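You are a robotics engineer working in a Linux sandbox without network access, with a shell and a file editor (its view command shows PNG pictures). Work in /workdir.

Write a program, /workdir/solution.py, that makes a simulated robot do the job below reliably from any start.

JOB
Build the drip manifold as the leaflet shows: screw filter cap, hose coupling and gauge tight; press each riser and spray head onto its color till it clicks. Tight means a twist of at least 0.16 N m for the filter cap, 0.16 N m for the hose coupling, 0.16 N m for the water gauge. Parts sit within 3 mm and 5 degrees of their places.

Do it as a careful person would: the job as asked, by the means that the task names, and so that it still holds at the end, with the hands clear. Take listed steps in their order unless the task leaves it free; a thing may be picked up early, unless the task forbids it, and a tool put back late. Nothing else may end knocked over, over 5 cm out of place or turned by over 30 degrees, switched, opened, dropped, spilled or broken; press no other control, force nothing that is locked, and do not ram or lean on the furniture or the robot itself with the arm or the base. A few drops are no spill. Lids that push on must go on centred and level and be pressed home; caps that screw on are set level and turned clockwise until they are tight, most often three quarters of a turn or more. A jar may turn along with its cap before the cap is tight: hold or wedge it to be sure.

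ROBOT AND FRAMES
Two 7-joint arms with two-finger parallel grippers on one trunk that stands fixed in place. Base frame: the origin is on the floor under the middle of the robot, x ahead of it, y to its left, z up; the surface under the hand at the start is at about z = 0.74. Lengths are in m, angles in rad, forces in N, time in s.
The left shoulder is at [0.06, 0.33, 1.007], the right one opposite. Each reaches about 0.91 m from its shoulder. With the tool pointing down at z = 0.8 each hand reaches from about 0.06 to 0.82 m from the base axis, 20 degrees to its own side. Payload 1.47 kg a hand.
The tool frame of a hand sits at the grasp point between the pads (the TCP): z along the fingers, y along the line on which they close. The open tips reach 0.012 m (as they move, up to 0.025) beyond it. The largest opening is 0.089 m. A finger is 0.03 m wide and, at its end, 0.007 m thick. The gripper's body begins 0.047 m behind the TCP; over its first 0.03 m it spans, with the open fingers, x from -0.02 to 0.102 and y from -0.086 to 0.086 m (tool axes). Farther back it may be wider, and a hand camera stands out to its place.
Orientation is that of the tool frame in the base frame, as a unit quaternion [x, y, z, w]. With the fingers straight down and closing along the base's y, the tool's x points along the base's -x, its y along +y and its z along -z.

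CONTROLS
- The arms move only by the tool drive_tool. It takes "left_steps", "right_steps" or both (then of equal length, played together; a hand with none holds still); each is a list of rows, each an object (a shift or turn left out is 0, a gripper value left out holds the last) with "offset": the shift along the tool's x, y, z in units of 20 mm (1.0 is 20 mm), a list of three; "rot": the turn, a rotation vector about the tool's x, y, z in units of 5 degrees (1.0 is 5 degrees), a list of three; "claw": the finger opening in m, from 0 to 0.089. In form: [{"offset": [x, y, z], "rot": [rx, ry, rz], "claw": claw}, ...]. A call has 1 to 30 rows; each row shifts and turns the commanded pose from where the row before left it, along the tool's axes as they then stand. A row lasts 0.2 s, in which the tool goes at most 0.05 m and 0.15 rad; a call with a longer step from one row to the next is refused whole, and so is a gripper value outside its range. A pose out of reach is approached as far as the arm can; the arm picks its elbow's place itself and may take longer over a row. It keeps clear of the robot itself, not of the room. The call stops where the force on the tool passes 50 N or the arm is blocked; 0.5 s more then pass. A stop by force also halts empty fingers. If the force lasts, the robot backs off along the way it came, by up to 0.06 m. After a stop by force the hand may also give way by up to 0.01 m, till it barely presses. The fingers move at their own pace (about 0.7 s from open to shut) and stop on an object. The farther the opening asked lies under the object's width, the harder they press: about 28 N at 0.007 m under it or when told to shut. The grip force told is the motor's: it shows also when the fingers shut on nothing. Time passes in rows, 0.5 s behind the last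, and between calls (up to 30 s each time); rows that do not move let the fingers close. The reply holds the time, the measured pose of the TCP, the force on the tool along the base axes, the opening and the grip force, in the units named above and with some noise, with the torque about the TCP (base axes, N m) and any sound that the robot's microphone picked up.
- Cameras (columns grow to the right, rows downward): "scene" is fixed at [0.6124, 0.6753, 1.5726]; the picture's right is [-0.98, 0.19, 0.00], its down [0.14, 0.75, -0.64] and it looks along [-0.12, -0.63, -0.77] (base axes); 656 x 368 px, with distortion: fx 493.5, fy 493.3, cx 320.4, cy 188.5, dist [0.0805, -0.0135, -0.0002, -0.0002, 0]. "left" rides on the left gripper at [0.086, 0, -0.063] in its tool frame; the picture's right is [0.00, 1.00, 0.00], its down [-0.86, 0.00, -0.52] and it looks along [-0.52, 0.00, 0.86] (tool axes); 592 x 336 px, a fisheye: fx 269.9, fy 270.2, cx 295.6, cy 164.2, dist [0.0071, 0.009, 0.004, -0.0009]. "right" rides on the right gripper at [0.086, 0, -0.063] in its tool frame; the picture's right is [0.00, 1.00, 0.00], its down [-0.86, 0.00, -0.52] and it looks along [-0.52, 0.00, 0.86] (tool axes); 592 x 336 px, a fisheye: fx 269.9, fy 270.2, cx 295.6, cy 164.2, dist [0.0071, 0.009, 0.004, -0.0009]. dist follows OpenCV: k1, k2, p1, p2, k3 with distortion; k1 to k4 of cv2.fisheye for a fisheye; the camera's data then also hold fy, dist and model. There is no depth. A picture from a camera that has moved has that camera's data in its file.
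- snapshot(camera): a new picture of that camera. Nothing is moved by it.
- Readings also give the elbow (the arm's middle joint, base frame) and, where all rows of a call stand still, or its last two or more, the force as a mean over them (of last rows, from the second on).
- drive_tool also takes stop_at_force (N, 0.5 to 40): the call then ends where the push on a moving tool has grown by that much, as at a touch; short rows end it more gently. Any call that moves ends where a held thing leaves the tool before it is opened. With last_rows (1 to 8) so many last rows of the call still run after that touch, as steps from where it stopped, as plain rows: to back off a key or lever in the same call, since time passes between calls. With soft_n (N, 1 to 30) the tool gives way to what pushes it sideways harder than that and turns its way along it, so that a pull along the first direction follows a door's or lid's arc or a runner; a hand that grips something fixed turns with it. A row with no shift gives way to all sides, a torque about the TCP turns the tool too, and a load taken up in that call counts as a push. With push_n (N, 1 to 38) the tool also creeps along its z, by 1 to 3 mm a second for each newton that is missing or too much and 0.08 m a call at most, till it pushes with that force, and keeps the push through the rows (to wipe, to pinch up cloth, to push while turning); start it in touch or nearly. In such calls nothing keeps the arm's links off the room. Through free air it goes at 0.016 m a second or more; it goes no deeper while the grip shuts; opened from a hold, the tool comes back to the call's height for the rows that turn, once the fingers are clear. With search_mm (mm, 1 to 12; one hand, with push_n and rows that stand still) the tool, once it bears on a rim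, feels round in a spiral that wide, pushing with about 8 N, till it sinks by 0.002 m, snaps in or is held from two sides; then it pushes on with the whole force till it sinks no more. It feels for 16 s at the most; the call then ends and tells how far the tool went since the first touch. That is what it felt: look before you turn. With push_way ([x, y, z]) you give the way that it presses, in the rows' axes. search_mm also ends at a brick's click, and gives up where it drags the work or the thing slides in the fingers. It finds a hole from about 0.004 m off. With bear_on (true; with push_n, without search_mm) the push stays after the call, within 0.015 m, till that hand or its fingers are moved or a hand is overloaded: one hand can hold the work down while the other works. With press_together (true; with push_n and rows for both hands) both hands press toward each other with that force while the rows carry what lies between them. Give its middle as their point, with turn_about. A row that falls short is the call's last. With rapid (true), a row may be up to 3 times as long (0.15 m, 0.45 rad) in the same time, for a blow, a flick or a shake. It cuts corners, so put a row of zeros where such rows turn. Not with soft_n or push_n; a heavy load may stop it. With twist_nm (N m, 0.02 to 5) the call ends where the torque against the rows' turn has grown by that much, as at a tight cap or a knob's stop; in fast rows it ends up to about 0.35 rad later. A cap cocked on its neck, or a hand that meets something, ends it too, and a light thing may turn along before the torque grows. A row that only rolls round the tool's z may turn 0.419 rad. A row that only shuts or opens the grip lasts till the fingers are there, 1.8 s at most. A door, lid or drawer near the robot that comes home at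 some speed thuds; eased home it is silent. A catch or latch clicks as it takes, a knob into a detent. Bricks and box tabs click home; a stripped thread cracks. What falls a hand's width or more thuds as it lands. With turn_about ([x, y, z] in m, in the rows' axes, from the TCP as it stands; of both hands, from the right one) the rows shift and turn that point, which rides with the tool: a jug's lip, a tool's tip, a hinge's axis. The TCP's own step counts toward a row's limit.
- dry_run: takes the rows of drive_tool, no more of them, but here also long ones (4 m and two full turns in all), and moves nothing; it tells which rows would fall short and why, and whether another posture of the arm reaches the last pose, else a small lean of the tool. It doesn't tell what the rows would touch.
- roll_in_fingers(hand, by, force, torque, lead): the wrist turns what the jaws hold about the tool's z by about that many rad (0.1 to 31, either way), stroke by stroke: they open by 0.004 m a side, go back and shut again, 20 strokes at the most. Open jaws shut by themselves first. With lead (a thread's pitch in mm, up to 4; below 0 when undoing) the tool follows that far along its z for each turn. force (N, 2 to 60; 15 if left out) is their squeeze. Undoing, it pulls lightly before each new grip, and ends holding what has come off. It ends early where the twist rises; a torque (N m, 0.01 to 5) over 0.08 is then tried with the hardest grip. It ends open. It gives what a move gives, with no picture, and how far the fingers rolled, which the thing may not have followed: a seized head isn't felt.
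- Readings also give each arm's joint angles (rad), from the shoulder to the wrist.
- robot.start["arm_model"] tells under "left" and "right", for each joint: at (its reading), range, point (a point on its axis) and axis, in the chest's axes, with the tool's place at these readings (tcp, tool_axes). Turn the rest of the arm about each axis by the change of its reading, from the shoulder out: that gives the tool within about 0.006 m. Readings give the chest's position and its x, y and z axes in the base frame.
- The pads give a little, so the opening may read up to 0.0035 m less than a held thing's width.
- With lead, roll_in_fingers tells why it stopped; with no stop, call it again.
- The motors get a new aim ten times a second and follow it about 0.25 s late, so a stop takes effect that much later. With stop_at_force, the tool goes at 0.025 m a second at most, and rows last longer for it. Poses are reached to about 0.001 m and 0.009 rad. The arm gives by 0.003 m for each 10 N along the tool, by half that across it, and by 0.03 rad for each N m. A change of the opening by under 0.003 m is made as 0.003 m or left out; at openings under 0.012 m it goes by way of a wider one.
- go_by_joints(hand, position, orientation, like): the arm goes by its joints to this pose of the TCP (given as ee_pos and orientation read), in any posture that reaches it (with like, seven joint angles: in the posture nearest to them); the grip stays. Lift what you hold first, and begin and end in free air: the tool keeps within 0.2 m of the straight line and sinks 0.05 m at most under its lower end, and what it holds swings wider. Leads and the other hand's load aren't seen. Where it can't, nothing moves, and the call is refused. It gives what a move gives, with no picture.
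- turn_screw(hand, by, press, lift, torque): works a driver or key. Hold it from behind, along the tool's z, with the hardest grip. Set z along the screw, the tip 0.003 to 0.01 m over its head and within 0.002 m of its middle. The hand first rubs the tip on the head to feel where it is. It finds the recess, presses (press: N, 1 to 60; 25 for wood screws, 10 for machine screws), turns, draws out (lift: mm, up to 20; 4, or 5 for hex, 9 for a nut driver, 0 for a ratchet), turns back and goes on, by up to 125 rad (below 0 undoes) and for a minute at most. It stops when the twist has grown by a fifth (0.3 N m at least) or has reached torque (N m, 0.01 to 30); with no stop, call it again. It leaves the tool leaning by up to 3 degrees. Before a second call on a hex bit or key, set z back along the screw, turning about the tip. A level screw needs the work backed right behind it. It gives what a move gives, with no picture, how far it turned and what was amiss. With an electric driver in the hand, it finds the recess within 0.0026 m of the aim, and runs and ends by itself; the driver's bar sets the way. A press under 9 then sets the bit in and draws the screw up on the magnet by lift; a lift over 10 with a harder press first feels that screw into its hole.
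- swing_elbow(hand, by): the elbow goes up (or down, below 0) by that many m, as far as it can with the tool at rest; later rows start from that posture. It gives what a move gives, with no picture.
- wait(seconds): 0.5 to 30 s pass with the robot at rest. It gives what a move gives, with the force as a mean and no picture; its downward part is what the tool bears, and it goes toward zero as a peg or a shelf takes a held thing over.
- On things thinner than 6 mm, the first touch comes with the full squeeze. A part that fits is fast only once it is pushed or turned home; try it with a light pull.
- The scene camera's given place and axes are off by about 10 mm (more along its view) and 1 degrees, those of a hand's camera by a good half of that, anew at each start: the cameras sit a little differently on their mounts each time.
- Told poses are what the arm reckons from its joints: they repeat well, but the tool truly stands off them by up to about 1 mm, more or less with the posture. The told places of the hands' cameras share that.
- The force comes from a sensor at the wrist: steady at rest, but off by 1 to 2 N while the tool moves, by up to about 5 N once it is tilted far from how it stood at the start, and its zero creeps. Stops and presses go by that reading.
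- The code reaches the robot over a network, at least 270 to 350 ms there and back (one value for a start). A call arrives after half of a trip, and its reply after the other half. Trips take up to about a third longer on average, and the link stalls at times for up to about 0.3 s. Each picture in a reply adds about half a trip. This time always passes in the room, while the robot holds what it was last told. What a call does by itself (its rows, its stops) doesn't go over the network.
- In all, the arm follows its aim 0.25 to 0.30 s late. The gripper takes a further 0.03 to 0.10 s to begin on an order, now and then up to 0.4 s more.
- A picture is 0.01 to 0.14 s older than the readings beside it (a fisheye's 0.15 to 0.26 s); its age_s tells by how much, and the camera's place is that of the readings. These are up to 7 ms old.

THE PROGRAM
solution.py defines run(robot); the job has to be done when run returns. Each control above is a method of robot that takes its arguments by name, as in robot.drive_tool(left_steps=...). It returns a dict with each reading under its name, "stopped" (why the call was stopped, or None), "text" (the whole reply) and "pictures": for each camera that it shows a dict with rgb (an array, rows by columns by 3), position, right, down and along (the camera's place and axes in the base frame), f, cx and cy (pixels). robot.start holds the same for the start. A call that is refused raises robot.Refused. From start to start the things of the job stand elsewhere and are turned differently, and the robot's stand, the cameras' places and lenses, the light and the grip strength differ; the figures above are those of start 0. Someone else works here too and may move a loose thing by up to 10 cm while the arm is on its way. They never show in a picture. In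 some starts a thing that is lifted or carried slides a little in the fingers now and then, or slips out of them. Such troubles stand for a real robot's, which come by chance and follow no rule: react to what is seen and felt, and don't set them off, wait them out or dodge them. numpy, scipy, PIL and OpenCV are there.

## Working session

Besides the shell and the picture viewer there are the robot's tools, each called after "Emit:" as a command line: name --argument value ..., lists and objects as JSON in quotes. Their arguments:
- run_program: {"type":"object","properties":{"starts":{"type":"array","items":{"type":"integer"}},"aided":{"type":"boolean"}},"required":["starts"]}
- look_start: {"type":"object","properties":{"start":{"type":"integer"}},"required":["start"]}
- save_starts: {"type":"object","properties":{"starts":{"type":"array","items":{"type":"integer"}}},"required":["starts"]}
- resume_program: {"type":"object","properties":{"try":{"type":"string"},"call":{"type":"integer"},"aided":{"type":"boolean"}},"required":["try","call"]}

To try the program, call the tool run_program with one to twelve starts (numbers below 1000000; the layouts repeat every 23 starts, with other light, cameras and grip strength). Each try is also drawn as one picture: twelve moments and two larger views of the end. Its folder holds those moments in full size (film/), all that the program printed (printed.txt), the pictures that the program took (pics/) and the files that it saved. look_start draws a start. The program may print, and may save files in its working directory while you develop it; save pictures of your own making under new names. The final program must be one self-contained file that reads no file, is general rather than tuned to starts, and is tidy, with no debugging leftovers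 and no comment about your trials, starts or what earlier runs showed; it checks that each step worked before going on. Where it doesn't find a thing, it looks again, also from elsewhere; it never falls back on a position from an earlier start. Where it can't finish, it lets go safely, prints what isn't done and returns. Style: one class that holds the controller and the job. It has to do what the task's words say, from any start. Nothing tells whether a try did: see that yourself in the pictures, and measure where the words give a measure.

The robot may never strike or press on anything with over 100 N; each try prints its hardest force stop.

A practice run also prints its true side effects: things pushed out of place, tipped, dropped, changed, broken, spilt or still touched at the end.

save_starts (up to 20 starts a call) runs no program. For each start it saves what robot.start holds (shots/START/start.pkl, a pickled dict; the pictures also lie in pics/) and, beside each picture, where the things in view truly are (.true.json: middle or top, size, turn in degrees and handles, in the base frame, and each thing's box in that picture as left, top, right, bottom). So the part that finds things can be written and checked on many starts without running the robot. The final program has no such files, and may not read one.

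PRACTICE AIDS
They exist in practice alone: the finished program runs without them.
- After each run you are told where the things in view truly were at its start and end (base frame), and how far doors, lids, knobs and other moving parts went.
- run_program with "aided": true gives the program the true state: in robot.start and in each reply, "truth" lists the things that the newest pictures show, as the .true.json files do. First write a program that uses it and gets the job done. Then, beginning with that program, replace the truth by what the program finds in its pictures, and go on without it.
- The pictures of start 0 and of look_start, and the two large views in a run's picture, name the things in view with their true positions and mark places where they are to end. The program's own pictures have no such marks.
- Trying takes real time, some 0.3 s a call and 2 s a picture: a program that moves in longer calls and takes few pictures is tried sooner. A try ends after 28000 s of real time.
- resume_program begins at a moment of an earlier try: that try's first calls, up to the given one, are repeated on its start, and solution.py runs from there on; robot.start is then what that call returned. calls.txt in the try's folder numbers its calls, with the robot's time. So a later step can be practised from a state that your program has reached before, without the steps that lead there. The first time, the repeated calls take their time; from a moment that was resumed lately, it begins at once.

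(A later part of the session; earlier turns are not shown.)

```bash
cd /workdir && cat src/a_geometry.py src/b_shapes.py src/b2_parts.py
```

```text
"""Build the drip manifold with two arms and their hand cameras.

Lengths are in mm, along the robot's base axes, with z = 0 on the table top. Poses are 4 x 4
matrices, often stacked. A part's own z is its axis, starting at the end that goes on first.
"""
from types import SimpleNamespace as Record

import cv2
import numpy as np
from scipy.spatial.transform import Rotation

HANDS = ('left', 'right')
TABLE = np.array([0.0, 0.0, 0.74])
X, Y, Z = np.eye(3)
inverse = np.linalg.inv


# ---------------------------------------------------------------- geometry

def pose(place=(0, 0, 0), turn=(0, 0, 0)):
    """Poses from places and rotation vectors."""
    place, turn = np.broadcast_arrays(np.asarray(place, float), np.asarray(turn, float))
    result = np.tile(np.eye(4), place.shape[:-1] + (1, 1))
    turned = Rotation.from_rotvec(turn.reshape(-1, 3).copy()).as_matrix()
    result[..., :3, :3] = turned.reshape(place.shape + (3,))
    result[..., :3, 3] = place
    return result


def about(axis, degrees):
    return pose(turn=np.radians(degrees)[..., None] * axis)


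def raised(poses, by):
    return pose(np.asarray(by, float)[..., None] * Z) @ poses


def apply(poses, points):
    return points @ np.swapaxes(poses[..., :3, :3], -1, -2) + poses[..., None, :3, 3]


def place_of(poses):
    return poses[..., :3, 3]


def turn_of(poses):
    turns = Rotation.from_matrix(poses[..., :3, :3].reshape(-1, 3, 3)).as_rotvec()
    return turns.reshape(poses.shape[:-2] + (3,))


def length(vectors):
    return np.sqrt(np.einsum('...i,...i', vectors, vectors))


def unit(vectors):
    return vectors / (length(vectors)[..., None] + 1e-12)


def grid(*axes):
    """Every combination of the given values, one in each row."""
    return np.stack(np.meshgrid(*axes, indexing='ij'), -1).reshape(-1, len(axes)).astype(float)


def gap(one, other):
    """The distance between two poses, and the angle between them in degrees."""
    move = inverse(one) @ other
    return length(place_of(move)), np.degrees(length(turn_of(move)))


def stood_on(at, place):
    """The pose moved to the place and set upright by the shortest turn."""
    axis = at[:3, 2]
    return pose(place, unit(np.cross(axis, Z)) * np.arccos(min(axis[2], 1))) @ pose(-place_of(at)) @ at


def divided(poses, step=45.0, angle=0.135):
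    """The same path with its steps cut short enough, each a straight line and an even turn."""
    path = [poses[0]]
    for begin, end in zip(poses, poses[1:]):
        move = inverse(begin) @ end
        shift, turn = place_of(move), turn_of(move)
        count = int(np.ceil(max(length(shift) / step, length(turn) / angle, 1e-6)))
        shares = np.arange(1, count + 1)[:, None] / count
        path.extend(begin @ pose(shares * shift, shares * turn))


def rows_along(path):
    """The rows of drive_tool that lead through these poses."""
    moves = inverse(path[:-1]) @ path[1:]
    return [{'offset': (shift / 20).tolist(), 'rot': (np.degrees(turn) / 5).tolist()}
            for shift, turn in zip(place_of(moves), turn_of(moves))]


# ---------------------------------------------------------------- the arm and its hand

POINTING_DOWN = about(Y, 180)
CAMERA = pose((86, 0, -62.8)) @ about(Y, -31.17) @ about(Z, 90)
OPEN = 89.0


def arm_from(start, hand):
    """The arm's joints as twists, from the model that the robot gives."""
    model = start['arm_model'][hand]
    chest = pose(1000 * (start['chest position'] - TABLE))
    chest[:3, :3] = np.transpose(start['chest axes'])
    points = apply(chest, 1000 * np.array(model['point']))
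    axes = unit(model['axis'] @ chest[:3, :3].T)
    twists = np.zeros((7, 4, 4))
    twists[:, :3, :3] = np.cross(np.eye(3), axes[:, None])
    twists[:, :3, 3] = np.cross(points, axes)
    turn = Rotation.from_matrix(np.transpose(model['tool_axes'])).as_rotvec()
    low, high = np.transpose(model['range'])
    return Record(at=np.array(model['at']), low=low, high=high, points=points, axes=axes,
                  twists=twists, tool=chest @ pose(1000 * np.array(model['tcp']), turn))


def forward(arm, joints):
    """The tool's pose and each joint's point and axis, for every row of joint angles."""
    link, points, axes = np.eye(4), [], []
    for k, twist in enumerate(arm.twists):
        angle = (joints[:, k] - arm.at[k])[:, None, None]
        link = link @ (np.eye(4) + np.sin(angle) * twist + (1 - np.cos(angle)) * (twist @ twist))
        points.append(link[:, :3, :3] @ arm.points[k] + place_of(link))
        axes.append(link[:, :3, :3] @ arm.axes[k])
    return link @ arm.tool, np.stack(points, 1), np.stack(axes, 1)


def backward(arm, goals, seeds, rounds=18):
    """Joint angles near the seeds that reach the goals, and whether they do so with room left."""
    joints = np.array(np.broadcast_to(seeds, (len(goals), 7)))
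    low, high = arm.low + 0.12, arm.high - 0.12
    low[3], low[5], high[3], high[5] = 0.55, 0.2, 2.7, 2.6
    for _ in range(rounds):
        tools, points, axes = forward(arm, joints)
        way = tools[:, :3, 2]
        miss = np.hstack([place_of(goals) - place_of(tools), 200 * (goals[:, :3, 2] - way)])
        effect = np.concatenate([np.cross(axes, place_of(tools)[:, None] - points),
                                 200 * np.cross(axes, way[:, None])], 2)[:, :6]
        pull = np.linalg.solve(np.swapaxes(effect, 1, 2) @ effect + 150 * np.eye(6), miss[..., None])
        step = (effect @ pull)[..., 0]
        step *= np.minimum(1, 0.5 / (np.abs(step).max(1, keepdims=True) + 1e-9))
        joints[:, :6] = np.clip(joints[:, :6] + step, low[:6], high[:6])
    tools = forward(arm, joints)[0]
    across = np.einsum('ni,nij->nj', goals[:, :3, 0], tools[:, :3, :2])
    joints[:, 6] += np.arctan2(across[:, 1], across[:, 0]) * np.sign(arm.axes[6] @ arm.tool[:3, 2])
    return joints, (length(miss) < 1) & (low[6] < joints[:, 6]) & (joints[:, 6] < high[6])


def fingertip(opening):
    """How far the fingertips reach beyond the tool's origin."""
    return np.interp(opening, (0, 16, 30, 45, 60, OPEN), (24.2, 25.3, 25.2, 23.7, 21, 12.6))


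def skin(low, high, step):
    """Points over the faces of a box, no farther apart than the step."""
    points = grid(*(np.linspace(a, b, int(np.ceil((b - a) / step)) + 1) for a, b in zip(low, high)))
    return points[((points == low) | (points == high)).any(1)]


def finger_points(opening):
    inner, tip = opening / 2, fingertip(opening)
    finger = np.vstack([skin((-15, inner, tip - 9), (15, inner + 7, tip), 10),
                        skin((-15, inner, -4), (15, inner + 14, tip - 10), 11)])
    return np.vstack([finger, finger * (1, -1, 1), skin((-15, -inner - 18, -35), (15, inner + 18, -14), 11)])


def body_points(opening):
    knuckle = min(opening / 2 + 52, 87)
    return np.vstack([skin(low, high, 19) for low, high in (
        ((-9, -knuckle, -70), (9, knuckle, -34)), ((-27, -54, -60), (27, 54, -45)),
        ((-33, -55, -160), (33, 55, -70)), ((-58, -19, -118), (-45, 19, -80)),
        ((45, -15, -115), (64, 15, -100)), ((74, -15, -96), (112, 15, -64)))])


def link_points(arm, joints):
    """Middles of balls that cover the wrist and the forearm."""
    tools, points, _ = forward(arm, joints)
    shares = np.linspace(0, 1, 7)[:, None]
    forearm = points[:, None, 3] * shares + points[:, None, 4] * (1 - shares)
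    return np.concatenate([apply(tools, grid((0,), (0,), (-185, -245))), forearm], 1)


# ---------------------------------------------------------------- the things of the job

def lathe(*corners, at=np.eye(4)):
    """A turned piece: corners (height, radius, paint of the face that follows) about its z."""
    profile = np.array([corner[:2] for corner in corners], float)
    middle = (profile[:, 0].min() + profile[:, 0].max()) / 2
    return Record(pose=at, profile=profile, paints=[corner[2] for corner in corners[:-1]],
                  middle=np.array([0, 0, middle, 1]), size=length(profile - (middle, 0)).max())


def box(low, high, paint='unknown', at=np.eye(4)):
    bounds = np.array([low, high], float)
    return Record(pose=at, profile=None, bounds=bounds, paints=[paint],
                  middle=np.append(bounds.mean(0), 1), size=length(bounds[1] - bounds[0]) / 2)


def moved(shape, by):
    return [Record(**{**vars(piece), 'pose': by @ piece.pose}) for piece in shape]


def convex_bits(piece):
    """The corners of convex bodies that make up the piece."""
    if piece.profile is None:
        across, along, up = piece.bounds.T
        levels = np.linspace(*up, int((up[1] - up[0]) / 8) + 2)
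        rings = np.array([grid(across, along, (level,)) for level in levels])
    else:
        circle = about(Z, np.arange(0, 360, 22.5))[:, :3, 0]
        rings = piece.profile[:, None, 1:] * circle + piece.profile[:, None, :1] * Z
    return apply(piece.pose, np.concatenate([rings[:-1], rings[1:]], 1))


# ---------------------------------------------------------------- the height map

CELL = 2.0
MAP_CORNER = np.array([100.0, -700.0])
MAP_SIZE = (500, 700)


def cells_of(points):
    cells = np.rint((points[..., :2] - MAP_CORNER) / CELL).astype(int)
    return np.clip(cells[..., 0], 0, MAP_SIZE[0] - 1), np.clip(cells[..., 1], 0, MAP_SIZE[1] - 1)


def heights_of(shape):
    """The shape seen from above, as the height of its top in every cell of the map."""
    heights = np.zeros(MAP_SIZE, np.int16)
    bits = [bit for piece in shape for bit in convex_bits(piece)]
    for bit in sorted(bits, key=lambda bit: bit[:, 2].max()):
        hull = cv2.convexHull(np.stack(cells_of(bit)[::-1], 1).astype(np.int32))
        cv2.fillConvexPoly(heights, hull, int(round(bit[:, 2].max())))
    return heights


def widened(heights):
    """Copies of the map with everything on it grown by some margins."""
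    maps = {0: heights}
    for k in range(1, 41):
        heights = cv2.dilate(heights, cv2.getStructuringElement(
            cv2.MORPH_CROSS if k % 2 else cv2.MORPH_RECT, (3, 3)))
        if k * CELL in (2, 6, 16, 56, 80):
            maps[k * CELL] = heights
    return maps


def intrusion(maps, points, margin, on_table=False):
    """How deep the deepest of each set of points lies within the margin round things."""
    heights = maps[margin][cells_of(points)]
    floor = heights + (margin * (heights > 0) if on_table else margin)
    return np.maximum(floor - points[..., 2], 0).max(-1)



def nearness(maps, points, least, liked, on_table=False):
    """A cost that grows as points come nearer to things than is liked, and is inf within the least margin."""
    cost = np.minimum(intrusion(maps, points, liked, on_table) / (liked - least), 1.5)
    return np.where(intrusion(maps, points, least, on_table) > 0, np.inf, cost)


# ---------------------------------------------------------------- the kit

COLOURS = ('red', 'yellow', 'green', 'blue')
INLET, HOUSING, GAUGE_PORT = -150, -85, -15
SOCKETS = dict(zip(COLOURS, (40, 77, 114, 151)))
RISER_LENGTHS = dict(zip(COLOURS, (66, 81, 96, 111)))
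RISER_FOOT = 50
MANIFOLD = [
    box((-179.6, -44.8, 0), (179.6, 44.8, 18), 'board'),
    lathe((-169, 0, 'grey'), (-169, 15.5, 'grey'), (-134.5, 15.5, 'grey'), (-134.5, 13.5, 'grey'),
          (164.5, 13.5, 'grey'), (164.5, 15.7, 'grey'), (174.5, 15.7, 'grey'), (174.5, 0),
          at=pose(31.4 * Z) @ about(Y, 90)),
    lathe((31, 14, 'grey'), (60, 14, 'grey'), (60, 9.7, 'grey'), (72, 9.7, 'grey'), (72, 0),
          at=pose(INLET * X)),
    lathe((18, 20.9, 'black'), (69, 20.9, 'black'), (69, 16, 'black'), (79.5, 16, 'black'), (79.5, 0),
          at=pose(HOUSING * X)),
    lathe((31, 10.8, 'grey'), (64, 10.8, 'grey'), (64, 0), at=pose(GAUGE_PORT * X)),
    *(box((x - 15.6, -42, 18), (x + 15.6, -22.2, 18.3), colour) for colour, x in SOCKETS.items()),
    *(lathe((31, 10.3, 'grey'), (56.5, 10.3, colour), (61.1, 10.3, colour), (61.1, 6.3, colour),
            (59.9, 6.3, 'grey'), (RISER_FOOT, 6.3, 'grey'), (RISER_FOOT, 0), at=pose(x * X))
      for colour, x in SOCKETS.items()),
]
GAUGE_BLOCK = box((-25, -25, 0), (25, 25, 17), 'pale wood')
SCREEN = lathe((0, 0, 'rust'), (0, 11.5, 'unknown'), (1.7, 12.9, 'rust'), (6.7, 12.9, 'unknown'), (21.2, 12.9, 'rust'),
               (24.8, 12.9, 'unknown'), (39.3, 12.9, 'rust'), (44.3, 12.9, 'unknown'), (46, 11.5, 'rust'), (46, 0))
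FAR_SCREEN = lathe((0, 0, 'orange'), (0, 12.9, 'orange'), (6.3, 12.9, 'unknown'), (39.3, 12.9, 'orange'),
                   (44.3, 12.9, 'orange'), (46, 11.5, 'orange'), (46, 0))
CAP = lathe((0, 0, 'dark'), (0, 21.5, 'dark'), (25.4, 21.5, 'dark'), (28, 19.5, 'dark'), (28, 0))
COUPLING = lathe((0, 0, 'brass'), (0, 15, 'brass'), (14, 15, 'brass'), (14, 12.5, 'brass'),
                 (17, 12.5, 'brass'), (17, 8.7, 'brass'), (28.5, 8.7, 'brass'), (28.5, 7.5, 'brass'),
                 (33, 7.5, 'dark'), (35, 7.5, 'brass'), (40, 7.5, 'brass'), (40, 0))
STEM = (0, 0, 'gold'), (0, 5, 'gold'), (11, 5, 'gold'), (11, 8.4, 'gold'), (18, 8.4, 'steel'), (18, 19, 'unknown')
GAUGE = lathe(*STEM, (20, 21, 'unknown'), (36.5, 21, 'slate'), (37.9, 19.2, 'bright'), (37.9, 1.7, 'dark'), (37.9, 0))
FAR_GAUGE = lathe(*STEM, (20, 21, 'unknown'), (38, 19.8, 'white'), (38, 0))


def riser_shape(top, colour):
    return lathe((0, 0, 'unknown'), (0, 3.6, 'unknown'), (2.2, 5.6, 'dark'), (12.2, 5.6, colour),
                 (12.2, 7.9, colour), (13, 8.8, colour), (27.3, 8.8, colour), (28.1, 7.9, colour),
                 (28.1, 6.25, 'dark'), (top - 8.6, 6.25, 'dark'), (top - 8.6, 4, colour),
                 (top - 1.2, 4, colour), (top, 2.8, colour), (top, 0))


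def head_shape(colour, groove):
    return lathe((9, 0, 'dark'), (9, 4, 'dark'), (1.5, 4, colour), (0, 5.5, colour), (0, 8.3, colour),
                 (13.4, 8.3, colour), (14.7, 6.7, groove), (14.7, 2.3, 'dark'), (17.5, 2.3, groove),
                 (20.3, 8, colour), (20.8, 8, colour), (20.8, 0))


def resting(piece, tilt, floor=0.0):
    """The piece's pose when it lies at this tilt with its middle over the origin."""
    lying = about(Y, tilt) @ pose(-piece.middle[:3])
    return raised(lying, floor - apply(lying, convex_bits(piece).reshape(-1, 3))[:, 2].min())


def new_part(name, piece, paint, spot, tilts, floor=0.0, pitch=0.0, from_afar=None, shading=None, toppled=None,
             **figures):
    """A part of the kit.

    It rests at one of the tilts (upright on this floor) and is found by a paint round a spot of its
    axis, or by another paint, spot and radius when toppled. It is gripped over a span of its axis where
    it has a width, no lower than lowest. It goes onto a port: its foot meets the rim, is set down to its seat,
    and ends at home.
    """
    top, radius = piece.profile.max(0)
    return Record(name=name, piece=piece, from_afar=from_afar or piece, shading=shading, paint=paint, spot=spot,
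                  marks=[toppled if toppled and tilt else (paint, spot, radius) for tilt in tilts],
                  rests=np.array([resting(piece, tilt, 0 if tilt else floor) for tilt in tilts]),
                  top=top, radius=radius, pitch=pitch, state='lost', at=None, known=False, turned=0.0, **figures)


def kit():
    """The parts, in the leaflet's order."""
    parts = [
        new_part('filter screen', SCREEN, 'orange', 45, (0, 90), span=(36, 46), width=25.6, lowest=36.5,
                 port=HOUSING, rim=80, seat=46, home=46, from_afar=FAR_SCREEN),
        new_part('filter cap', CAP, 'slate', 27, (0, 90), span=(7, 28), width=44, lowest=6,
                 port=HOUSING, rim=80, seat=78, home=70, pitch=2, toppled=('dark', 14, 21)),
        new_part('hose coupling', COUPLING, 'brass', 12, (104, 0, 180), span=(0, 14), width=30, lowest=-7,
                 port=INLET, rim=73, seat=71, home=62, pitch=2),
        new_part('water gauge', GAUGE, 'white', 38, (0, 51, 90, 180), span=(21, 38), width=42, lowest=4,
                 port=GAUGE_PORT, rim=64, seat=60, home=54, pitch=1.5, from_afar=FAR_GAUGE, toppled=('gold', 10, 8)),
    ]
    near = {colour: 'gold' if colour == 'yellow' else colour for colour in COLOURS}
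    for colour, top in RISER_LENGTHS.items():
        parts.append(new_part(colour + ' riser', riser_shape(top, near[colour]), colour, 20,
                              (0, 90 + np.degrees(3.1 / (top - 36))), floor=7,
                              span=(top - 36, top - 9), width=12.5, lowest=30,
                              port=SOCKETS[colour], rim=61.5, seat=RISER_FOOT + 2, home=RISER_FOOT,
                              from_afar=riser_shape(top, colour)))
    for colour, top in RISER_LENGTHS.items():
        rim = RISER_FOOT + top
        parts.append(new_part(colour + ' spray head', head_shape(near[colour], near[colour]), colour, 10,
                              (90, 0, 180), span=(0, 13), width=16.6, lowest=-30,
                              port=SOCKETS[colour], rim=rim, seat=rim - 3.5, home=rim - 9,
                              from_afar=head_shape(colour, colour), shading=head_shape(colour, 'dark')))
    return parts


def middle_of(part, at):
    return place_of(at @ pose(part.top / 2 * Z))


def floor_under(part, at):
    return apply(at, convex_bits(part.piece).reshape(-1, 3))[:, 2].min()


def hold_of(part, slant, along, depth):
    """The part's pose in the tool's axes when the point that far along it lies this deep in the fingers."""
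    inside = pose((fingertip(part.width) - np.asarray(depth))[..., None] * Z)
    return inside @ about(Y, 180 - slant) @ pose(-np.asarray(along)[..., None] * Z)


def holds_for(part, rest):
    """The best hold at each slant for the part where it rests like this, and the cost of each."""
    tip, (low, high) = fingertip(part.width), part.span
    lying, floor = abs(rest[2, 2]) < 0.9, floor_under(part, rest)
    choices = grid(np.arange(low - 10, high + 10, 1.0), np.arange(0, 16, 0.5))
    holds, costs = [], []
    for slant in np.outer((-1, 1), np.arange(40, 101, 5)).flat if lying else np.arange(-30, 31, 10):
        trial = hold_of(part, slant, *choices.T)
        line = apply(trial, np.linspace(low, high, 14)[:, None] * Z)
        inside = np.clip(np.minimum(15 - np.abs(line[..., 0]), tip - line[..., 2]) / 5, 0, 1)
        middle = (line * inside[..., None]).sum(1) / (inside.sum(1)[:, None] + 1e-9)
        cost = (4 * (1 - inside.mean(1)) + 0.05 * np.abs(middle[:, 0]) + 0.01 * np.abs(tip - middle[:, 2] - 12)
                + (0 if lying else abs(slant) / 15))
        pads = apply(inverse(trial), grid((-15, 15), (0,), (tip, tip - 30)))
        floors = [apply(rest @ about(Z, spin), pads)[..., 2].min(1) for spin in (0, 180)]
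        cost[(pads[..., 2].min(1) < part.lowest) | (np.maximum(*floors) < floor + 1.3) | (line[:, -1, 2] < -20)] = np.inf
        if cost.min() < 2.5 or not lying:
            holds.append(trial[cost.argmin()])
            costs.append(cost.min())
    return np.array(holds), np.array(costs)


def makeshift_holds(part):
    """Widths, holds and costs of pinches that will do for moving a part: across it, or from end to end.

    A part that stands on its head is best taken askew, so that it can be laid on its side.
    """
    across, ends = about(Y, np.arange(0, 360, 15))[:, None], about(X, (-90, 90))[:, None]
    kinds = [(part.width, across, np.linspace(*part.span, 5)[1:-1])]
    if abs(part.at[2, 2]) < 0.3 and part.top < OPEN - 7:
        kinds.append((part.top, ends, [part.top / 2]))
    if 'riser' in part.name:
        kinds.append((2 * part.radius, across, [part.spot]))
    shift, depth = grid((-10, -5, 0, 5, 10), (3, 5, 7, 11)).T
    for width, turns, alongs in kinds:
        inside = pose(np.outer(shift, X) + np.outer(fingertip(width) - depth, Z))
        holds = inside[:, None] @ (turns @ pose(-np.outer(alongs, Z))).reshape(-1, 4, 4)
        askew = 20 * np.abs(holds[..., 2, 2] - 0.7) * (part.at[2, 2] < -0.9)
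        yield width, holds.reshape(-1, 4, 4), ((np.abs(shift) / 8 + 6 / depth)[:, None] + askew).ravel()


def turning_hold(part, slant):
    """The deepest hold at this slant that stays above the port, with the axis through the pads."""
    depth, angle = 12, np.radians(slant)
    return hold_of(part, slant, max(part.span[0] - 1, 1) + depth * np.cos(angle) + 15 * abs(np.sin(angle)), depth)
```

```bash
cd /workdir && cat src/c_vision.py src/d_finding.py
```

```text
# ---------------------------------------------------------------- pictures and colours

WOOD = np.array([1.2, 1.0, 0.76])
# Mean and spread of warmth, of greenness and of lightness; how greenness goes with warmth.
PAINTS = {
    'unknown': (0, 60, 0, 40, 0.5, 3, 0),
    'wood': (14, 1.8, 0.6, 0.7, 1.05, 0.28, -0.05),
    'pale wood': (11, 2.5, 0.8, 1, 1.42, 0.08, 0),
    'board': (21, 3, -1.5, 0.9, 0.8, 0.3, 0),
    'orange': (33, 9, -5.7, 1.3, 1.05, 0.22, -0.21),
    'red': (37, 8, -17, 2, 0.65, 0.35, -0.39),
    'brass': (32, 8, 4.2, 2.3, 0.55, 0.45, 0),
    'yellow': (32, 8, 9.2, 1.8, 1.05, 0.3, 0.11),
    'green': (-1, 4.5, 17, 5, 0.5, 0.4, -0.4),
    'blue': (-25, 9, -5.3, 1.3, 0.65, 0.38, 0.07),
    'black': (4, 8, -0.3, 1, -0.05, 0.45, 0),
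    'slate': (0, 3.5, 0, 0.8, 0.3, 0.4, 0),
    'grey': (-0.5, 3, 0, 0.7, 0.8, 0.35, 0),
    'dial': (-3, 3, 0, 0.8, 1.1, 0.45, 0),
    'white': (-0.5, 2, 0.1, 0.6, 1.5, 0.17, 0),
}
# Paints that light and shadow turn into each other.
BLENDS = {'dark': ('black', 'slate'), 'gold': ('yellow', 'brass'), 'rust': ('orange', 'red'),
          'bright': ('dial', 'white'), 'steel': ('slate', 'grey', 'dial', 'white')}
PAINT_NUMBER = {name: k for k, name in enumerate([*PAINTS, *BLENDS])}
PAINT_TABLE = np.array(list(PAINTS.values()), np.float32).T


def paint_fits(colours):
    """For each evened colour, how well it passes for each paint, from 0 to 1."""
    red, green, blue = np.moveaxis(colours, -1, 0)[..., None]
    total = red + green + blue + 0.25
    warmth = 100 * (red - blue) / total - PAINT_TABLE[0]
    greenness = 100 * (green - (red + blue) / 2) / total - PAINT_TABLE[2] - PAINT_TABLE[6] * warmth
    lightness = np.log(total + 0.05) - PAINT_TABLE[4]
    spreads = PAINT_TABLE[1:6:2]
    off = (warmth / spreads[0]) ** 2 + (greenness / spreads[1]) ** 2 + (lightness / spreads[2]) ** 2
    likely = np.exp(-6 * np.log1p(off / 9)) / spreads.prod(0)
    fits = np.minimum(3 * likely / likely.max(-1, keepdims=True), 1)
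    fits[..., 0] = 0
    blends = [fits[..., [PAINT_NUMBER[name] for name in blend]].max(-1, keepdims=True) for blend in BLENDS.values()]
    return np.concatenate([fits, *blends], -1)


def picture_from(data, hand, opening):
    """A picture with its lens, the told pose of its camera, and gains that even out the light."""
    rgb = np.ascontiguousarray(data['rgb'])
    pixels = rgb[::4, ::4].reshape(-1, 3).astype(float)
    ratios = pixels / (pixels[:, 1:2] + 1)
    wood = pixels[(np.abs(ratios - WOOD) < 0.12).all(1) & (pixels[:, 1] > 70) & (pixels[:, 0] < 252)]
    if len(wood) < 100:
        wood = 180 * WOOD[None]
    gains = WOOD / np.median(wood / wood[:, 1:2], 0) / np.percentile(wood[:, 1], 60)
    turn = Rotation.from_matrix(np.transpose([data['right'], data['down'], data['along']]))
    told = pose(1000 * (data['position'] - TABLE), turn.as_rotvec())
    tool = told @ inverse(CAMERA)
    return Record(rgb=rgb, gains=gains.astype(np.float32), hand=hand, told=told, camera=told, tool=tool,
                  fingers=moved(finger_shape(opening), tool), bend=[float(k) for k in data['dist']],
                  focal=np.array([data['f'], data['fy']]), middle=np.array([data['cx'], data['cy']]))


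def bending(picture, angle):
    square, (a, b, c, d) = angle * angle, picture.bend
    return 1 + square * (a + square * (b + square * (c + square * d)))


def project(picture, points):
    """Where points, given in the camera's axes, fall in a fisheye picture."""
    off = np.hypot(points[..., 0], points[..., 1]) + 1e-9
    angle = np.minimum(np.arctan2(off, points[..., 2]), 1.5)
    return points[..., :2] * (angle * bending(picture, angle) / off)[..., None] * picture.focal + picture.middle


def rays_through(picture, pixels):
    """The directions, in the camera's axes, that these pixels look along."""
    flat = (pixels - picture.middle) / picture.focal
    angle = bent = length(flat)
    for _ in range(3):
        angle = bent / bending(picture, angle)
    return np.concatenate([unit(flat) * np.sin(angle)[..., None], np.cos(angle)[..., None]], -1)


def in_view(picture, pixels, border=2):
    size = np.array(picture.rgb.shape[1::-1])
    inside = ((pixels > border) & (pixels < size - 1 - border)).all(-1)
    return inside & (length(pixels - picture.middle) < 295 - border)


def colours_at(picture, pixels):
    """The evened colours at a two-dimensional array of pixel positions."""
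    return cv2.remap(picture.rgb, pixels.astype(np.float32), None, cv2.INTER_LINEAR) * picture.gains


def finger_shape(opening):
    inner, tip, shape = opening / 2, fingertip(opening), []
    for at in about(Z, (0, 180)):
        shape += [box((-16, inner + 0.7, tip - 12), (16, inner + 9, tip + 1.5), at=at),
                  box((-16, inner + 0.7, tip - 45), (16, inner + 17, tip - 8), at=at),
                  box((-17, inner - 8, -80), (17, inner + 40, tip - 38), at=at)]
    return shape


# ---------------------------------------------------------------- matching shapes with pictures

def hits_on(piece, start, ways):
    """How far rays go, in the piece's own axes, till they meet each of its faces."""
    if piece.profile is None:
        walls = (piece.bounds[:, None] - start) / ways
        near, far = walls.min(0).max(1), walls.max(0).min(1)
        return np.where((near < far) & (near > 0), near, np.inf)[:, None]
    (low, radius), (rise, swell) = piece.profile[:-1].T, (piece.profile[1:] - piece.profile[:-1]).T
    rise = np.where(rise == 0, 0.02, rise)
    width, growth = radius + swell / rise * (start[2] - low), swell / rise * ways[:, 2:]
    a = ways[:, :1] ** 2 + ways[:, 1:2] ** 2 - growth ** 2
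    b = ways[:, :2] @ start[:2, None] - width * growth
    gap = b ** 2 - a * (start[:2] @ start[:2] - width ** 2)
    root = np.sqrt(np.maximum(gap, 0))
    both = np.array([-b - root, -b + root]) / a
    share = (start[2] + both * ways[:, 2:] - low) / rise
    return np.where((gap > 0) & (share >= 0) & (share <= 1) & (both > 0), both, np.inf).min(0)


def cast(shape, eye, ways):
    """For rays from the eye, the distance to the nearest face of the shape, and its paint."""
    nearest, paint = np.full(len(ways), np.inf), np.zeros(len(ways), int)
    middles = np.array([piece.pose[:3] @ piece.middle for piece in shape]) - eye
    room = length(middles) ** 2 - np.array([piece.size for piece in shape]) ** 2
    passing = middles @ ways.T > np.where(room > 0, np.sqrt(np.abs(room)), -np.inf)[:, None]
    for k in np.flatnonzero(passing.any(1)):
        piece, rays = shape[k], np.flatnonzero(passing[k])
        turn = piece.pose[:3, :3]
        hits = hits_on(piece, (eye - place_of(piece.pose)) @ turn, ways[rays] @ turn + 1e-12)
        distance, faces = hits.min(1), np.array([PAINT_NUMBER[name] for name in piece.paints])[hits.argmin(1)]
        closer = distance < nearest[rays]
        nearest[rays[closer]], paint[rays[closer]] = distance[closer], faces[closer]
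    return nearest, paint


def free_sight(picture, ways, in_the_way):
    """How far the camera sees along these directions of its own, past the fingers and other things."""
    return cast([*picture.fingers, *in_the_way], place_of(picture.camera), ways @ picture.camera[:3, :3].T)[0]


def edges_of(piece, eye):
    """Points and directions along every line of the piece that may show as an edge."""
    if piece.profile is None:
        corners = grid(*piece.bounds.T)
        lines = [(corners[k], corners[k + bit]) for k in range(8) for bit in (1, 2, 4) if not k & bit]
        points, ways, spacing = [], [], 12
    else:
        x, y, height = apply(inverse(piece.pose), eye[None])[0]
        facing, away = np.arctan2(y, x), np.hypot(x, y) + 1e-9
        lines, points, ways, spacing = [], [], [], 2.5
        for level, radius in piece.profile[piece.profile[:, 1] > 0]:
            angles = np.linspace(0, 2 * np.pi, int(min(2.4 * radius + 4, 44)), endpoint=False)
            out = np.stack([np.cos(angles), np.sin(angles), 0 * angles], 1)
            points.append(radius * out + level * Z)
            ways.append(out[:, [1, 0, 2]] * (-1, 1, 0))
        for (low, radius), (high, top) in zip(piece.profile, piece.profile[1:]):
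            cosine = (radius + (top - radius) / (high - low + 1e-9) * (height - low)) / away
            if high > low and abs(cosine) < 1:
                for angle in facing + np.arccos(cosine) * np.array([-1, 1]):
                    out = np.array([np.cos(angle), np.sin(angle), 0])
                    lines.append((radius * out + low * Z, top * out + high * Z))
    for begin, end in lines:
        count = int(min(length(end - begin) / spacing + 0.5, 20))
        points.append(begin + (np.arange(count)[:, None] + 0.5) / max(count, 1) * (end - begin))
        ways.append(np.repeat([end - begin], count, 0))
    return apply(piece.pose, np.vstack(points)), np.vstack(ways) @ piece.pose[:3, :3].T


def outline(shape, seen_at, picture, in_the_way=(), border=6):
    """The edges between paints that a shape shows when it stands at this pose before the camera."""
    eye = place_of(inverse(seen_at))
    points, ways = map(np.vstack, zip(*(edges_of(piece, eye) for piece in shape)))
    pixels = project(picture, apply(seen_at, points))
    keep = in_view(picture, pixels, border)
    points, ways, pixels = points[keep], ways[keep], pixels[keep]
    aside = 0.3 * unit(np.cross(ways, points - eye))
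    depths, paints = (np.reshape(answer, (2, -1)) for answer in cast(
        shape, eye, unit(np.vstack([points - aside, points + aside]) - eye)))
    distance = length(points - eye)
    keep = (paints[0] != paints[1]) & (np.abs(depths.min(0) - distance) < 4)
    keep[keep] = free_sight(picture, unit(apply(seen_at, points[keep])), in_the_way) > distance[keep]
    points, pixels, paints = points[keep], pixels[keep], paints[:, keep]
    along = unit(project(picture, apply(seen_at, points + 0.3 * unit(ways[keep]))) - pixels)
    normals = along[:, ::-1] * (1, -1)
    beside = project(picture, apply(seen_at, points + aside[keep])) - pixels
    normals *= np.sign((normals * beside).sum(1))[:, None]
    change = np.subtract(*np.eye(len(PAINT_NUMBER))[paints[::-1]]) / np.maximum((paints > 0).sum(0), 1)[:, None]
    return Record(points=points, pixels=pixels, normals=normals, change=change)


def search_edges(picture, edges, reach):
    """How far along its normal each edge is found, and how well the colours there bear it out."""
    steps = np.arange(-2 * reach - 3, 2 * reach + 4) / 2
    colours = colours_at(picture, edges.pixels[:, None] + steps[:, None] * edges.normals[:, None])
    side = np.einsum('nms,ns->nm', paint_fits(colours), edges.change)
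    support = np.maximum(side[:, 6:] - side[:, :-6], 0)
    slope = length(colours[:, 2:] - colours[:, :-2])
    best = (support * slope[:, 2:-2] * np.exp(-(steps[3:-3] / reach) ** 2)).argmax(1)
    rows = np.arange(len(best))
    before, peak, after = (slope[rows, best + k] for k in (1, 2, 3))
    fine = np.clip((after - before) / np.maximum(2 * peak - before - after, 1e-3) / 4, -0.5, 0.5)
    return steps[best + 3] + fine, support[rows, best]


def align(shape, pictures, seen_at, spread, reaches=(4, 2, 2), in_the_way=()):
    """Fit numbers, expected within the spread round zero, so that the shape matches the pictures.

    seen_at(numbers, picture) is the shape's pose before that picture's camera. Returns the numbers
    and a score from 0 to 1: the share of the shape's edges that the pictures show in place.
    """
    spread = np.asarray(spread, float)
    numbers, score = np.zeros(len(spread)), 0.0
    for reach in reaches:
        effects, misses, weights = [], [], []
        for picture in pictures:
            poses = seen_at(numbers + np.vstack([0 * spread, 0.01 * np.diag(spread)]), picture)
            edges = outline(shape, poses[0], picture, in_the_way, reach + 2)
            if len(edges.points) >= 8:
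                shifts = project(picture, apply(poses[1:], edges.points)) - edges.pixels
                effects.append(100 * (shifts * edges.normals).sum(2).T)
                miss, weight = search_edges(picture, edges, reach)
                misses.append(miss)
                weights.append(weight)
        if not effects:
            return numbers, 0.0
        effect, miss, weight = map(np.concatenate, (effects, misses, weights))
        left = miss
        for scale in np.geomspace(reach, max(reach / 5, 0.5), 5):
            trust = effect.T * weight / (1 + (left / scale) ** 2)
            step = np.linalg.solve(trust @ effect + np.eye(len(spread)), trust @ miss - numbers / spread)
            left = miss - effect @ step
        numbers = numbers + step * spread
        score = (weight * np.exp(-(left / 1.5) ** 2)).sum() / (len(weight) + 5)
    return numbers, score


def patch(piece, at, picture, in_the_way):
    """For pixels round the piece: their colours, the paints due there, which hit it and which are hidden."""
    seen_at = inverse(picture.camera) @ at
    corners = project(picture, apply(seen_at, convex_bits(piece).reshape(-1, 3)))
    low, high = corners.min(0), corners.max(0)
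    border, step = 0.25 * (high - low).min(), max(1, np.sqrt(np.prod(high - low) / 700))
    pixels = grid(*(np.arange(a - border, b + border, step) for a, b in zip(low, high)))
    pixels = np.vstack([pixels[in_view(picture, pixels)], picture.middle])
    ways = rays_through(picture, pixels)
    distance, paints = cast(moved([piece], seen_at), np.zeros(3), ways)
    hidden = free_sight(picture, ways, in_the_way) < distance
    return colours_at(picture, pixels[None])[0], paints, np.isfinite(distance), hidden


def likeness(piece, paint, at, pictures, in_the_way=()):
    """From 0 to 1, how well the piece at this pose covers the patch of its paint in the pictures."""
    shared, either = 0.0, 5.0
    for picture in pictures:
        colours, paints, hit, hidden = patch(piece, at, picture, in_the_way)
        fits = paint_fits(colours)
        shared += fits[np.arange(len(paints)), paints][~hidden].sum()
        either += (np.where(hit, paints > 0, fits[:, PAINT_NUMBER[paint]])[~hidden].sum()
                   + 0.25 * (paints[hidden] > 0).sum())
    return shared / either


def shade_match(piece, at, pictures, in_the_way=()):
    """From -1 to 1, how well the dark places in the pictures go with the piece's dark faces."""
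    pairs = [np.zeros((2, 1))]
    for picture in pictures:
        colours, paints, hit, hidden = patch(piece, at, picture, in_the_way)
        pair = np.array([paints != PAINT_NUMBER['dark'], np.log(colours.sum(1) + 0.1)])[:, hit & ~hidden]
        if pair.size:
            pairs.append(pair - pair.mean(1, keepdims=True))
    due, seen = np.hstack(pairs)
    return due @ seen / np.sqrt((due @ due + 1) * (seen @ seen + 1e-3))


# ---------------------------------------------------------------- finding things on the table

SPOT = 2 * CELL
SPOTS = grid(*(corner + SPOT * np.arange(size // 2) for corner, size in zip(MAP_CORNER, MAP_SIZE)), (0,))
SPOTS = SPOTS.reshape(MAP_SIZE[0] // 2, MAP_SIZE[1] // 2, 3)


def best_of(scored):
    return max(scored, key=lambda entry: entry[0])


def read_paints(picture, in_the_way=()):
    """Note at half size how the picture fits each paint, and how far its view is free."""
    pixels = np.dstack(np.meshgrid(*(np.arange(0, size, 2) for size in picture.rgb.shape[1::-1])))
    ways = rays_through(picture, pixels[::2, ::2])
    depth = np.minimum(free_sight(picture, ways.reshape(-1, 3), in_the_way), 9000).reshape(ways.shape[:2])
    depth = cv2.resize(cv2.erode(np.float32(depth), None), pixels.shape[1::-1], interpolation=cv2.INTER_NEAREST)
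    picture.depth = depth * in_view(picture, pixels)
    fits = paint_fits(picture.rgb[::2, ::2] * picture.gains)
    picture.fits = np.ascontiguousarray(np.moveaxis(np.uint8(255 * fits), -1, 0))


def sightings(picture, level, paint):
    """For the spots of a level plane: how well each shows the paint, and how well it is seen."""
    points = np.float32(apply(inverse(picture.camera), SPOTS + level * Z))
    pixels, distance = np.float32(project(picture, points) / 2), length(points)
    seen = cv2.remap(picture.depth, pixels, None, cv2.INTER_NEAREST) > distance
    fit = cv2.remap(picture.fits[PAINT_NUMBER[paint]], pixels, None, cv2.INTER_LINEAR) / 255
    return fit * seen, seen * np.minimum(300 / distance, 1) ** 2


def votes(pictures, level, paint):
    """How well the pictures agree that the paint lies at each spot of a level plane."""
    total, weight = 0, 0.2
    for picture in pictures:
        fit, seen = sightings(picture, level, paint)
        total, weight = total + fit * seen, weight + seen
    return total / weight


def blurred(values, by):
    return cv2.GaussianBlur(np.float32(values), None, by / SPOT)


def best_match(marks, yaws):
    """The pose on the table at which marks, each a map and a place on the thing, add up highest."""
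    found = []
    for turned in about(Z, yaws):
        match = sum(np.roll(values, np.rint(-turned[:2, :2] @ place / SPOT).astype(int), (0, 1))
                    for values, place in marks)
        found.append((match.max(), pose(SPOTS.reshape(-1, 3)[match.argmax()]) @ turned))
    return best_of(found)[1]


def rough_manifold(pictures):
    """The manifold by its coloured tags and rings."""
    marks = [(blurred(votes(pictures, level, colour), 5), (x, y))
             for colour, x in SOCKETS.items() for level, y in ((18, -32), (60, 0))]
    board = blurred(votes(pictures, 18, 'board'), 5) / 4
    marks += [(board, place) for place in grid((-160, -50, 60, 160), (32,))]
    return best_match(marks, np.arange(0, 360, 3))


def calibrate(pictures, manifold, reaches):
    """Fit the manifold's pose together with the way each camera sits on its hand."""
    def placed(numbers):
        return manifold @ pose(numbers[..., :3], numbers[..., 3:4] * Z)

    def mount(numbers, hand):
        own = numbers[..., 4 + 6 * HANDS.index(hand):]
        return pose(own[..., :3], own[..., 3:6])

    numbers, score = align(
        MANIFOLD, pictures, lambda n, picture: inverse(picture.camera @ mount(n, picture.hand)) @ placed(n),
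        [8, 8, 0.1, 0.04] + 2 * [3, 3, 4, 0.008, 0.008, 0.008], reaches)
    return placed(numbers), {hand: mount(numbers, hand) for hand in HANDS}, score


def leaflets(pictures, manifold):
    """The shapes of the sheets of paper that lean back behind the line of the manifold."""
    bare = sum(fit * (seen > 0.2) for fit, seen in (sightings(p, 0, 'wood') for p in pictures)) > 0.8
    spots = apply(inverse(manifold), SPOTS)
    paper = ~bare & (blurred(votes(pictures, 0, 'white'), 6) > 0.25) & (np.abs(spots[..., 1] - 95) < 50)
    paper = cv2.morphologyEx(np.uint8(paper), cv2.MORPH_OPEN, np.ones((3, 3))) > 0
    count, labels = cv2.connectedComponents(cv2.dilate(np.uint8(paper), np.ones((9, 9))))
    shape = []
    for sheet in (spots[paper & (labels == k)] for k in range(1, count)):
        (left, front, _), right = np.percentile(sheet, 0.5, axis=0) - SPOT, sheet[:, 0].max() + SPOT
        before = (left < spots[..., 0]) & (spots[..., 0] < right) & (np.abs(spots[..., 1] - front + 60) < 60)
        if len(sheet) * SPOT ** 2 > 3000 and bare[before].mean() > 0.15:
            at = manifold @ pose(front * Y)
            shape += [box((left, 0, 0), (right, 3, 300), at=at @ about(X, -27)),
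                      box((left, 135, 0), (right, 200, 268), at=at)]
    return shape


def refit(shape, at, pictures, in_the_way, turn=0.03):
    """The score and pose of a shape that stands on the table near this pose."""
    def placed(numbers):
        return at @ pose(numbers[..., :3], numbers[..., 3:] * Z)

    numbers, score = align(shape, pictures, lambda n, picture: inverse(picture.camera) @ placed(n),
                           (4, 4, 0.03, turn), (8, 4, 2, 2), in_the_way)
    return score, placed(numbers)


def blocks(pictures, parts, in_the_way):
    """The shapes of the gauge's block, a pale square with a hole, and of the one that holds the risers."""
    pale = votes(pictures, 17, 'pale wood')
    marks = [(pale, place[::way]) for place in grid((-18, -8, 8, 18), (-18, 18)) for way in (1, -1)]
    marks += [(-pale, place[::way]) for place in grid((-12, 12), (-33, 33)) for way in (1, -1)]
    square = best_match(marks + [(-4 * pale, (0, 0))], np.arange(0, 90, 10))
    near = nearest_views(pictures, place_of(square) + 20 * Z, in_the_way)
    shape = moved([GAUGE_BLOCK], best_of(refit([GAUGE_BLOCK], square @ about(Z, yaw), near, in_the_way, 0.2)
                                         for yaw in (0, 30, 60))[1])
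    feet = [place_of(part.at) * (1, 1, 0) for part in parts
            if part.at is not None and 'riser' in part.name and part.at[2, 2] > 0.9]
    if len(feet) > 1:
        apart, one, other = best_of((length(other - one), one, other) for one in feet for other in feet)
        row = pose(one, np.arctan2(*(other - one)[1::-1]) * Z)
        shape.append(box((-24, -24, 0), (apart + 24, 24, 19), at=row))
    return shape


def grown(mask, by):
    """The mask of spots with a border of this width added, or taken off if it is below 0."""
    disc = cv2.getStructuringElement(cv2.MORPH_ELLIPSE, (2 * int(abs(by) / SPOT) + 1,) * 2)
    return (cv2.dilate if by > 0 else cv2.erode)(np.uint8(mask), disc) > 0


def table_and_clutter(pictures, known):
    """Where the table is, and a height map of the things on it that are not known."""
    bare = cv2.medianBlur(np.uint8(votes(pictures, 0, 'wood') > 0.3), 3)
    _, labels, figures, _ = cv2.connectedComponentsWithStats(1 - bare)
    small = (figures[:, cv2.CC_STAT_AREA] * SPOT ** 2 < 30000)[labels] & (bare == 0)
    explained = grown(heights_of(known)[::2, ::2] > 0, 20)
    _, labels, figures, _ = cv2.connectedComponentsWithStats(np.uint8(grown((bare > 0) | small | explained, -16)))
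    table = grown(labels == 1 + figures[1:, cv2.CC_STAT_AREA].argmax(), 24) & ((bare > 0) | small)
    return table, np.kron(np.int16(55) * (small & ~explained), np.ones((2, 2), np.int16))


def free_places(table, maps, room, near):
    """Some places on the table, close to a point, that have this much room round them."""
    free = cv2.distanceTransform(np.uint8(table & (maps[0][::2, ::2] == 0)), cv2.DIST_L2, 5) * SPOT
    cost = np.where(free > 0.6 * room, length(SPOTS - near) + 15 * np.maximum(room - free, 0), np.inf)
    places = []
    while len(places) < 7 and np.isfinite(cost.min()):
        places.append(SPOTS.reshape(-1, 3)[cost.argmin()])
        cost[length(SPOTS - places[-1]) < 60] = np.inf
    return np.reshape(places, (-1, 3))


def sees(picture, place, in_the_way):
    point = apply(inverse(picture.camera), place[None])
    return (in_view(picture, project(picture, point), 12)
            & (free_sight(picture, unit(point), in_the_way) > length(point)))[0]


def nearest_views(pictures, place, in_the_way):
    """The three pictures that show the place from closest by."""
    showing = [picture for picture in pictures if sees(picture, place, in_the_way)]
    return sorted(showing, key=lambda picture: length(place_of(picture.camera) - place))[:3]


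def settle(part, at, pictures, in_the_way, reaches=(5, 3, 2), spread=4.0):
    """Shift and turn the part on the table till it matches the pictures; its score and pose."""
    middle = apply(at, part.spot * Z[None])[0]
    close = any(length(place_of(picture.camera) - middle) < 200 for picture in pictures)
    piece = part.piece if close else part.from_afar

    def placed(numbers):
        return pose(middle + numbers[..., :3], numbers[..., 3:] * Z) @ pose(-middle) @ at

    numbers, score = align([piece], pictures, lambda n, picture: inverse(picture.camera) @ placed(n),
                           (spread, spread, 1e-3, 0.4), reaches, in_the_way)
    at = placed(numbers)
    score = np.sqrt(score * likeness(piece, part.paint, at, pictures, in_the_way))
    if part.shading:
        score *= 0.88 + 0.25 * shade_match(part.shading, at, pictures, in_the_way)
    stands_oddly = abs(at[2, 2]) > 0.9 and abs(part.rests[0][2, 2]) < 0.9
    return score * (0.88 if stands_oddly else 1), at


def spins_of(rest, step=45):
    """The rest turned all ways round that look different."""
    return about(Z, np.arange(0, 360, step if abs(rest[2, 2]) < 0.9 else 360)) @ rest


def best_rest(part, score, at, pictures, in_the_way):
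    """The given score and pose, unless the part matches better another way round in the same place."""
    if len(part.rests) > 2:
        under = pose(middle_of(part, at) * (1, 1, 0) + floor_under(part, at) * Z)
        other = best_of(settle(part, turned, pictures, in_the_way, (6, 3, 2))
                        for rest in part.rests for turned in under @ spins_of(rest))
        if other[0] > score + 0.02:
            return other
    return score, at


def confirm(part, at, picture, in_the_way):
    """The best score and pose of the part near this pose."""
    return best_rest(part, *settle(part, at, [picture], in_the_way, (10, 5, 3, 2)), [picture], in_the_way)


def search(part, pictures, in_the_way, allowed, floor=0):
    """The best score and pose of the part on this floor, among the allowed spots where its paint shows."""
    found = []
    for rest, (paint, mark, radius) in zip(raised(part.rests, floor), part.marks):
        across, _, level = apply(rest, mark * Z[None])[0]
        patch = votes(pictures, level, paint)
        peaks = (blurred(patch, 0.5 * radius) - 0.8 * blurred(patch, 1.5 * radius)) * allowed
        tops = np.flatnonzero((peaks == cv2.dilate(peaks, np.ones((7, 7)))) & (peaks > max(0.08, 0.4 * peaks.max())))
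        for top in sorted(tops, key=lambda k: -peaks.flat[k])[:5]:
            spot = SPOTS.reshape(-1, 3)[top]
            near = nearest_views(pictures, spot + level * Z, in_the_way)
            tries = [settle(part, at, near[:1], in_the_way, (5, 3))
                     for at in pose(spot) @ spins_of(pose(-across * X) @ rest)]
            for score, at in sorted(tries, key=lambda entry: -entry[0])[:3]:
                if score > 0.2:
                    score, at = settle(part, at, near, in_the_way, (3, 2, 2))
                    found.append((score * (1 if part.known or paint == part.paint else 0.6), at, near))
    found = [entry for entry in found if allowed[tuple(k // 2 for k in cells_of(middle_of(part, entry[1])))]]
    score, at, near = best_of([(0.0, None, []), *found])
    return best_rest(part, score, at, near, in_the_way) if near else (score, at)


def refit_hold(part, hold, picture, ways):
    """The score and hold of the part between the fingers, which may have turned a little and gone about these ways."""
    middle = apply(hold, np.mean(part.span) * Z[None])[0]

    def held(numbers):
        return pose(middle + numbers[..., 1:] @ ways, numbers[..., :1] * Y) @ pose(-middle) @ hold

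    numbers, score = align([part.piece], [picture], lambda n, _: inverse(picture.camera) @ picture.tool @ held(n),
                           (0.015, 1, 1, 1), (8, 4, 2, 2))
    hold = held(numbers)
    return np.sqrt(score * likeness(part.piece, part.paint, picture.tool @ hold, [picture])), hold
```

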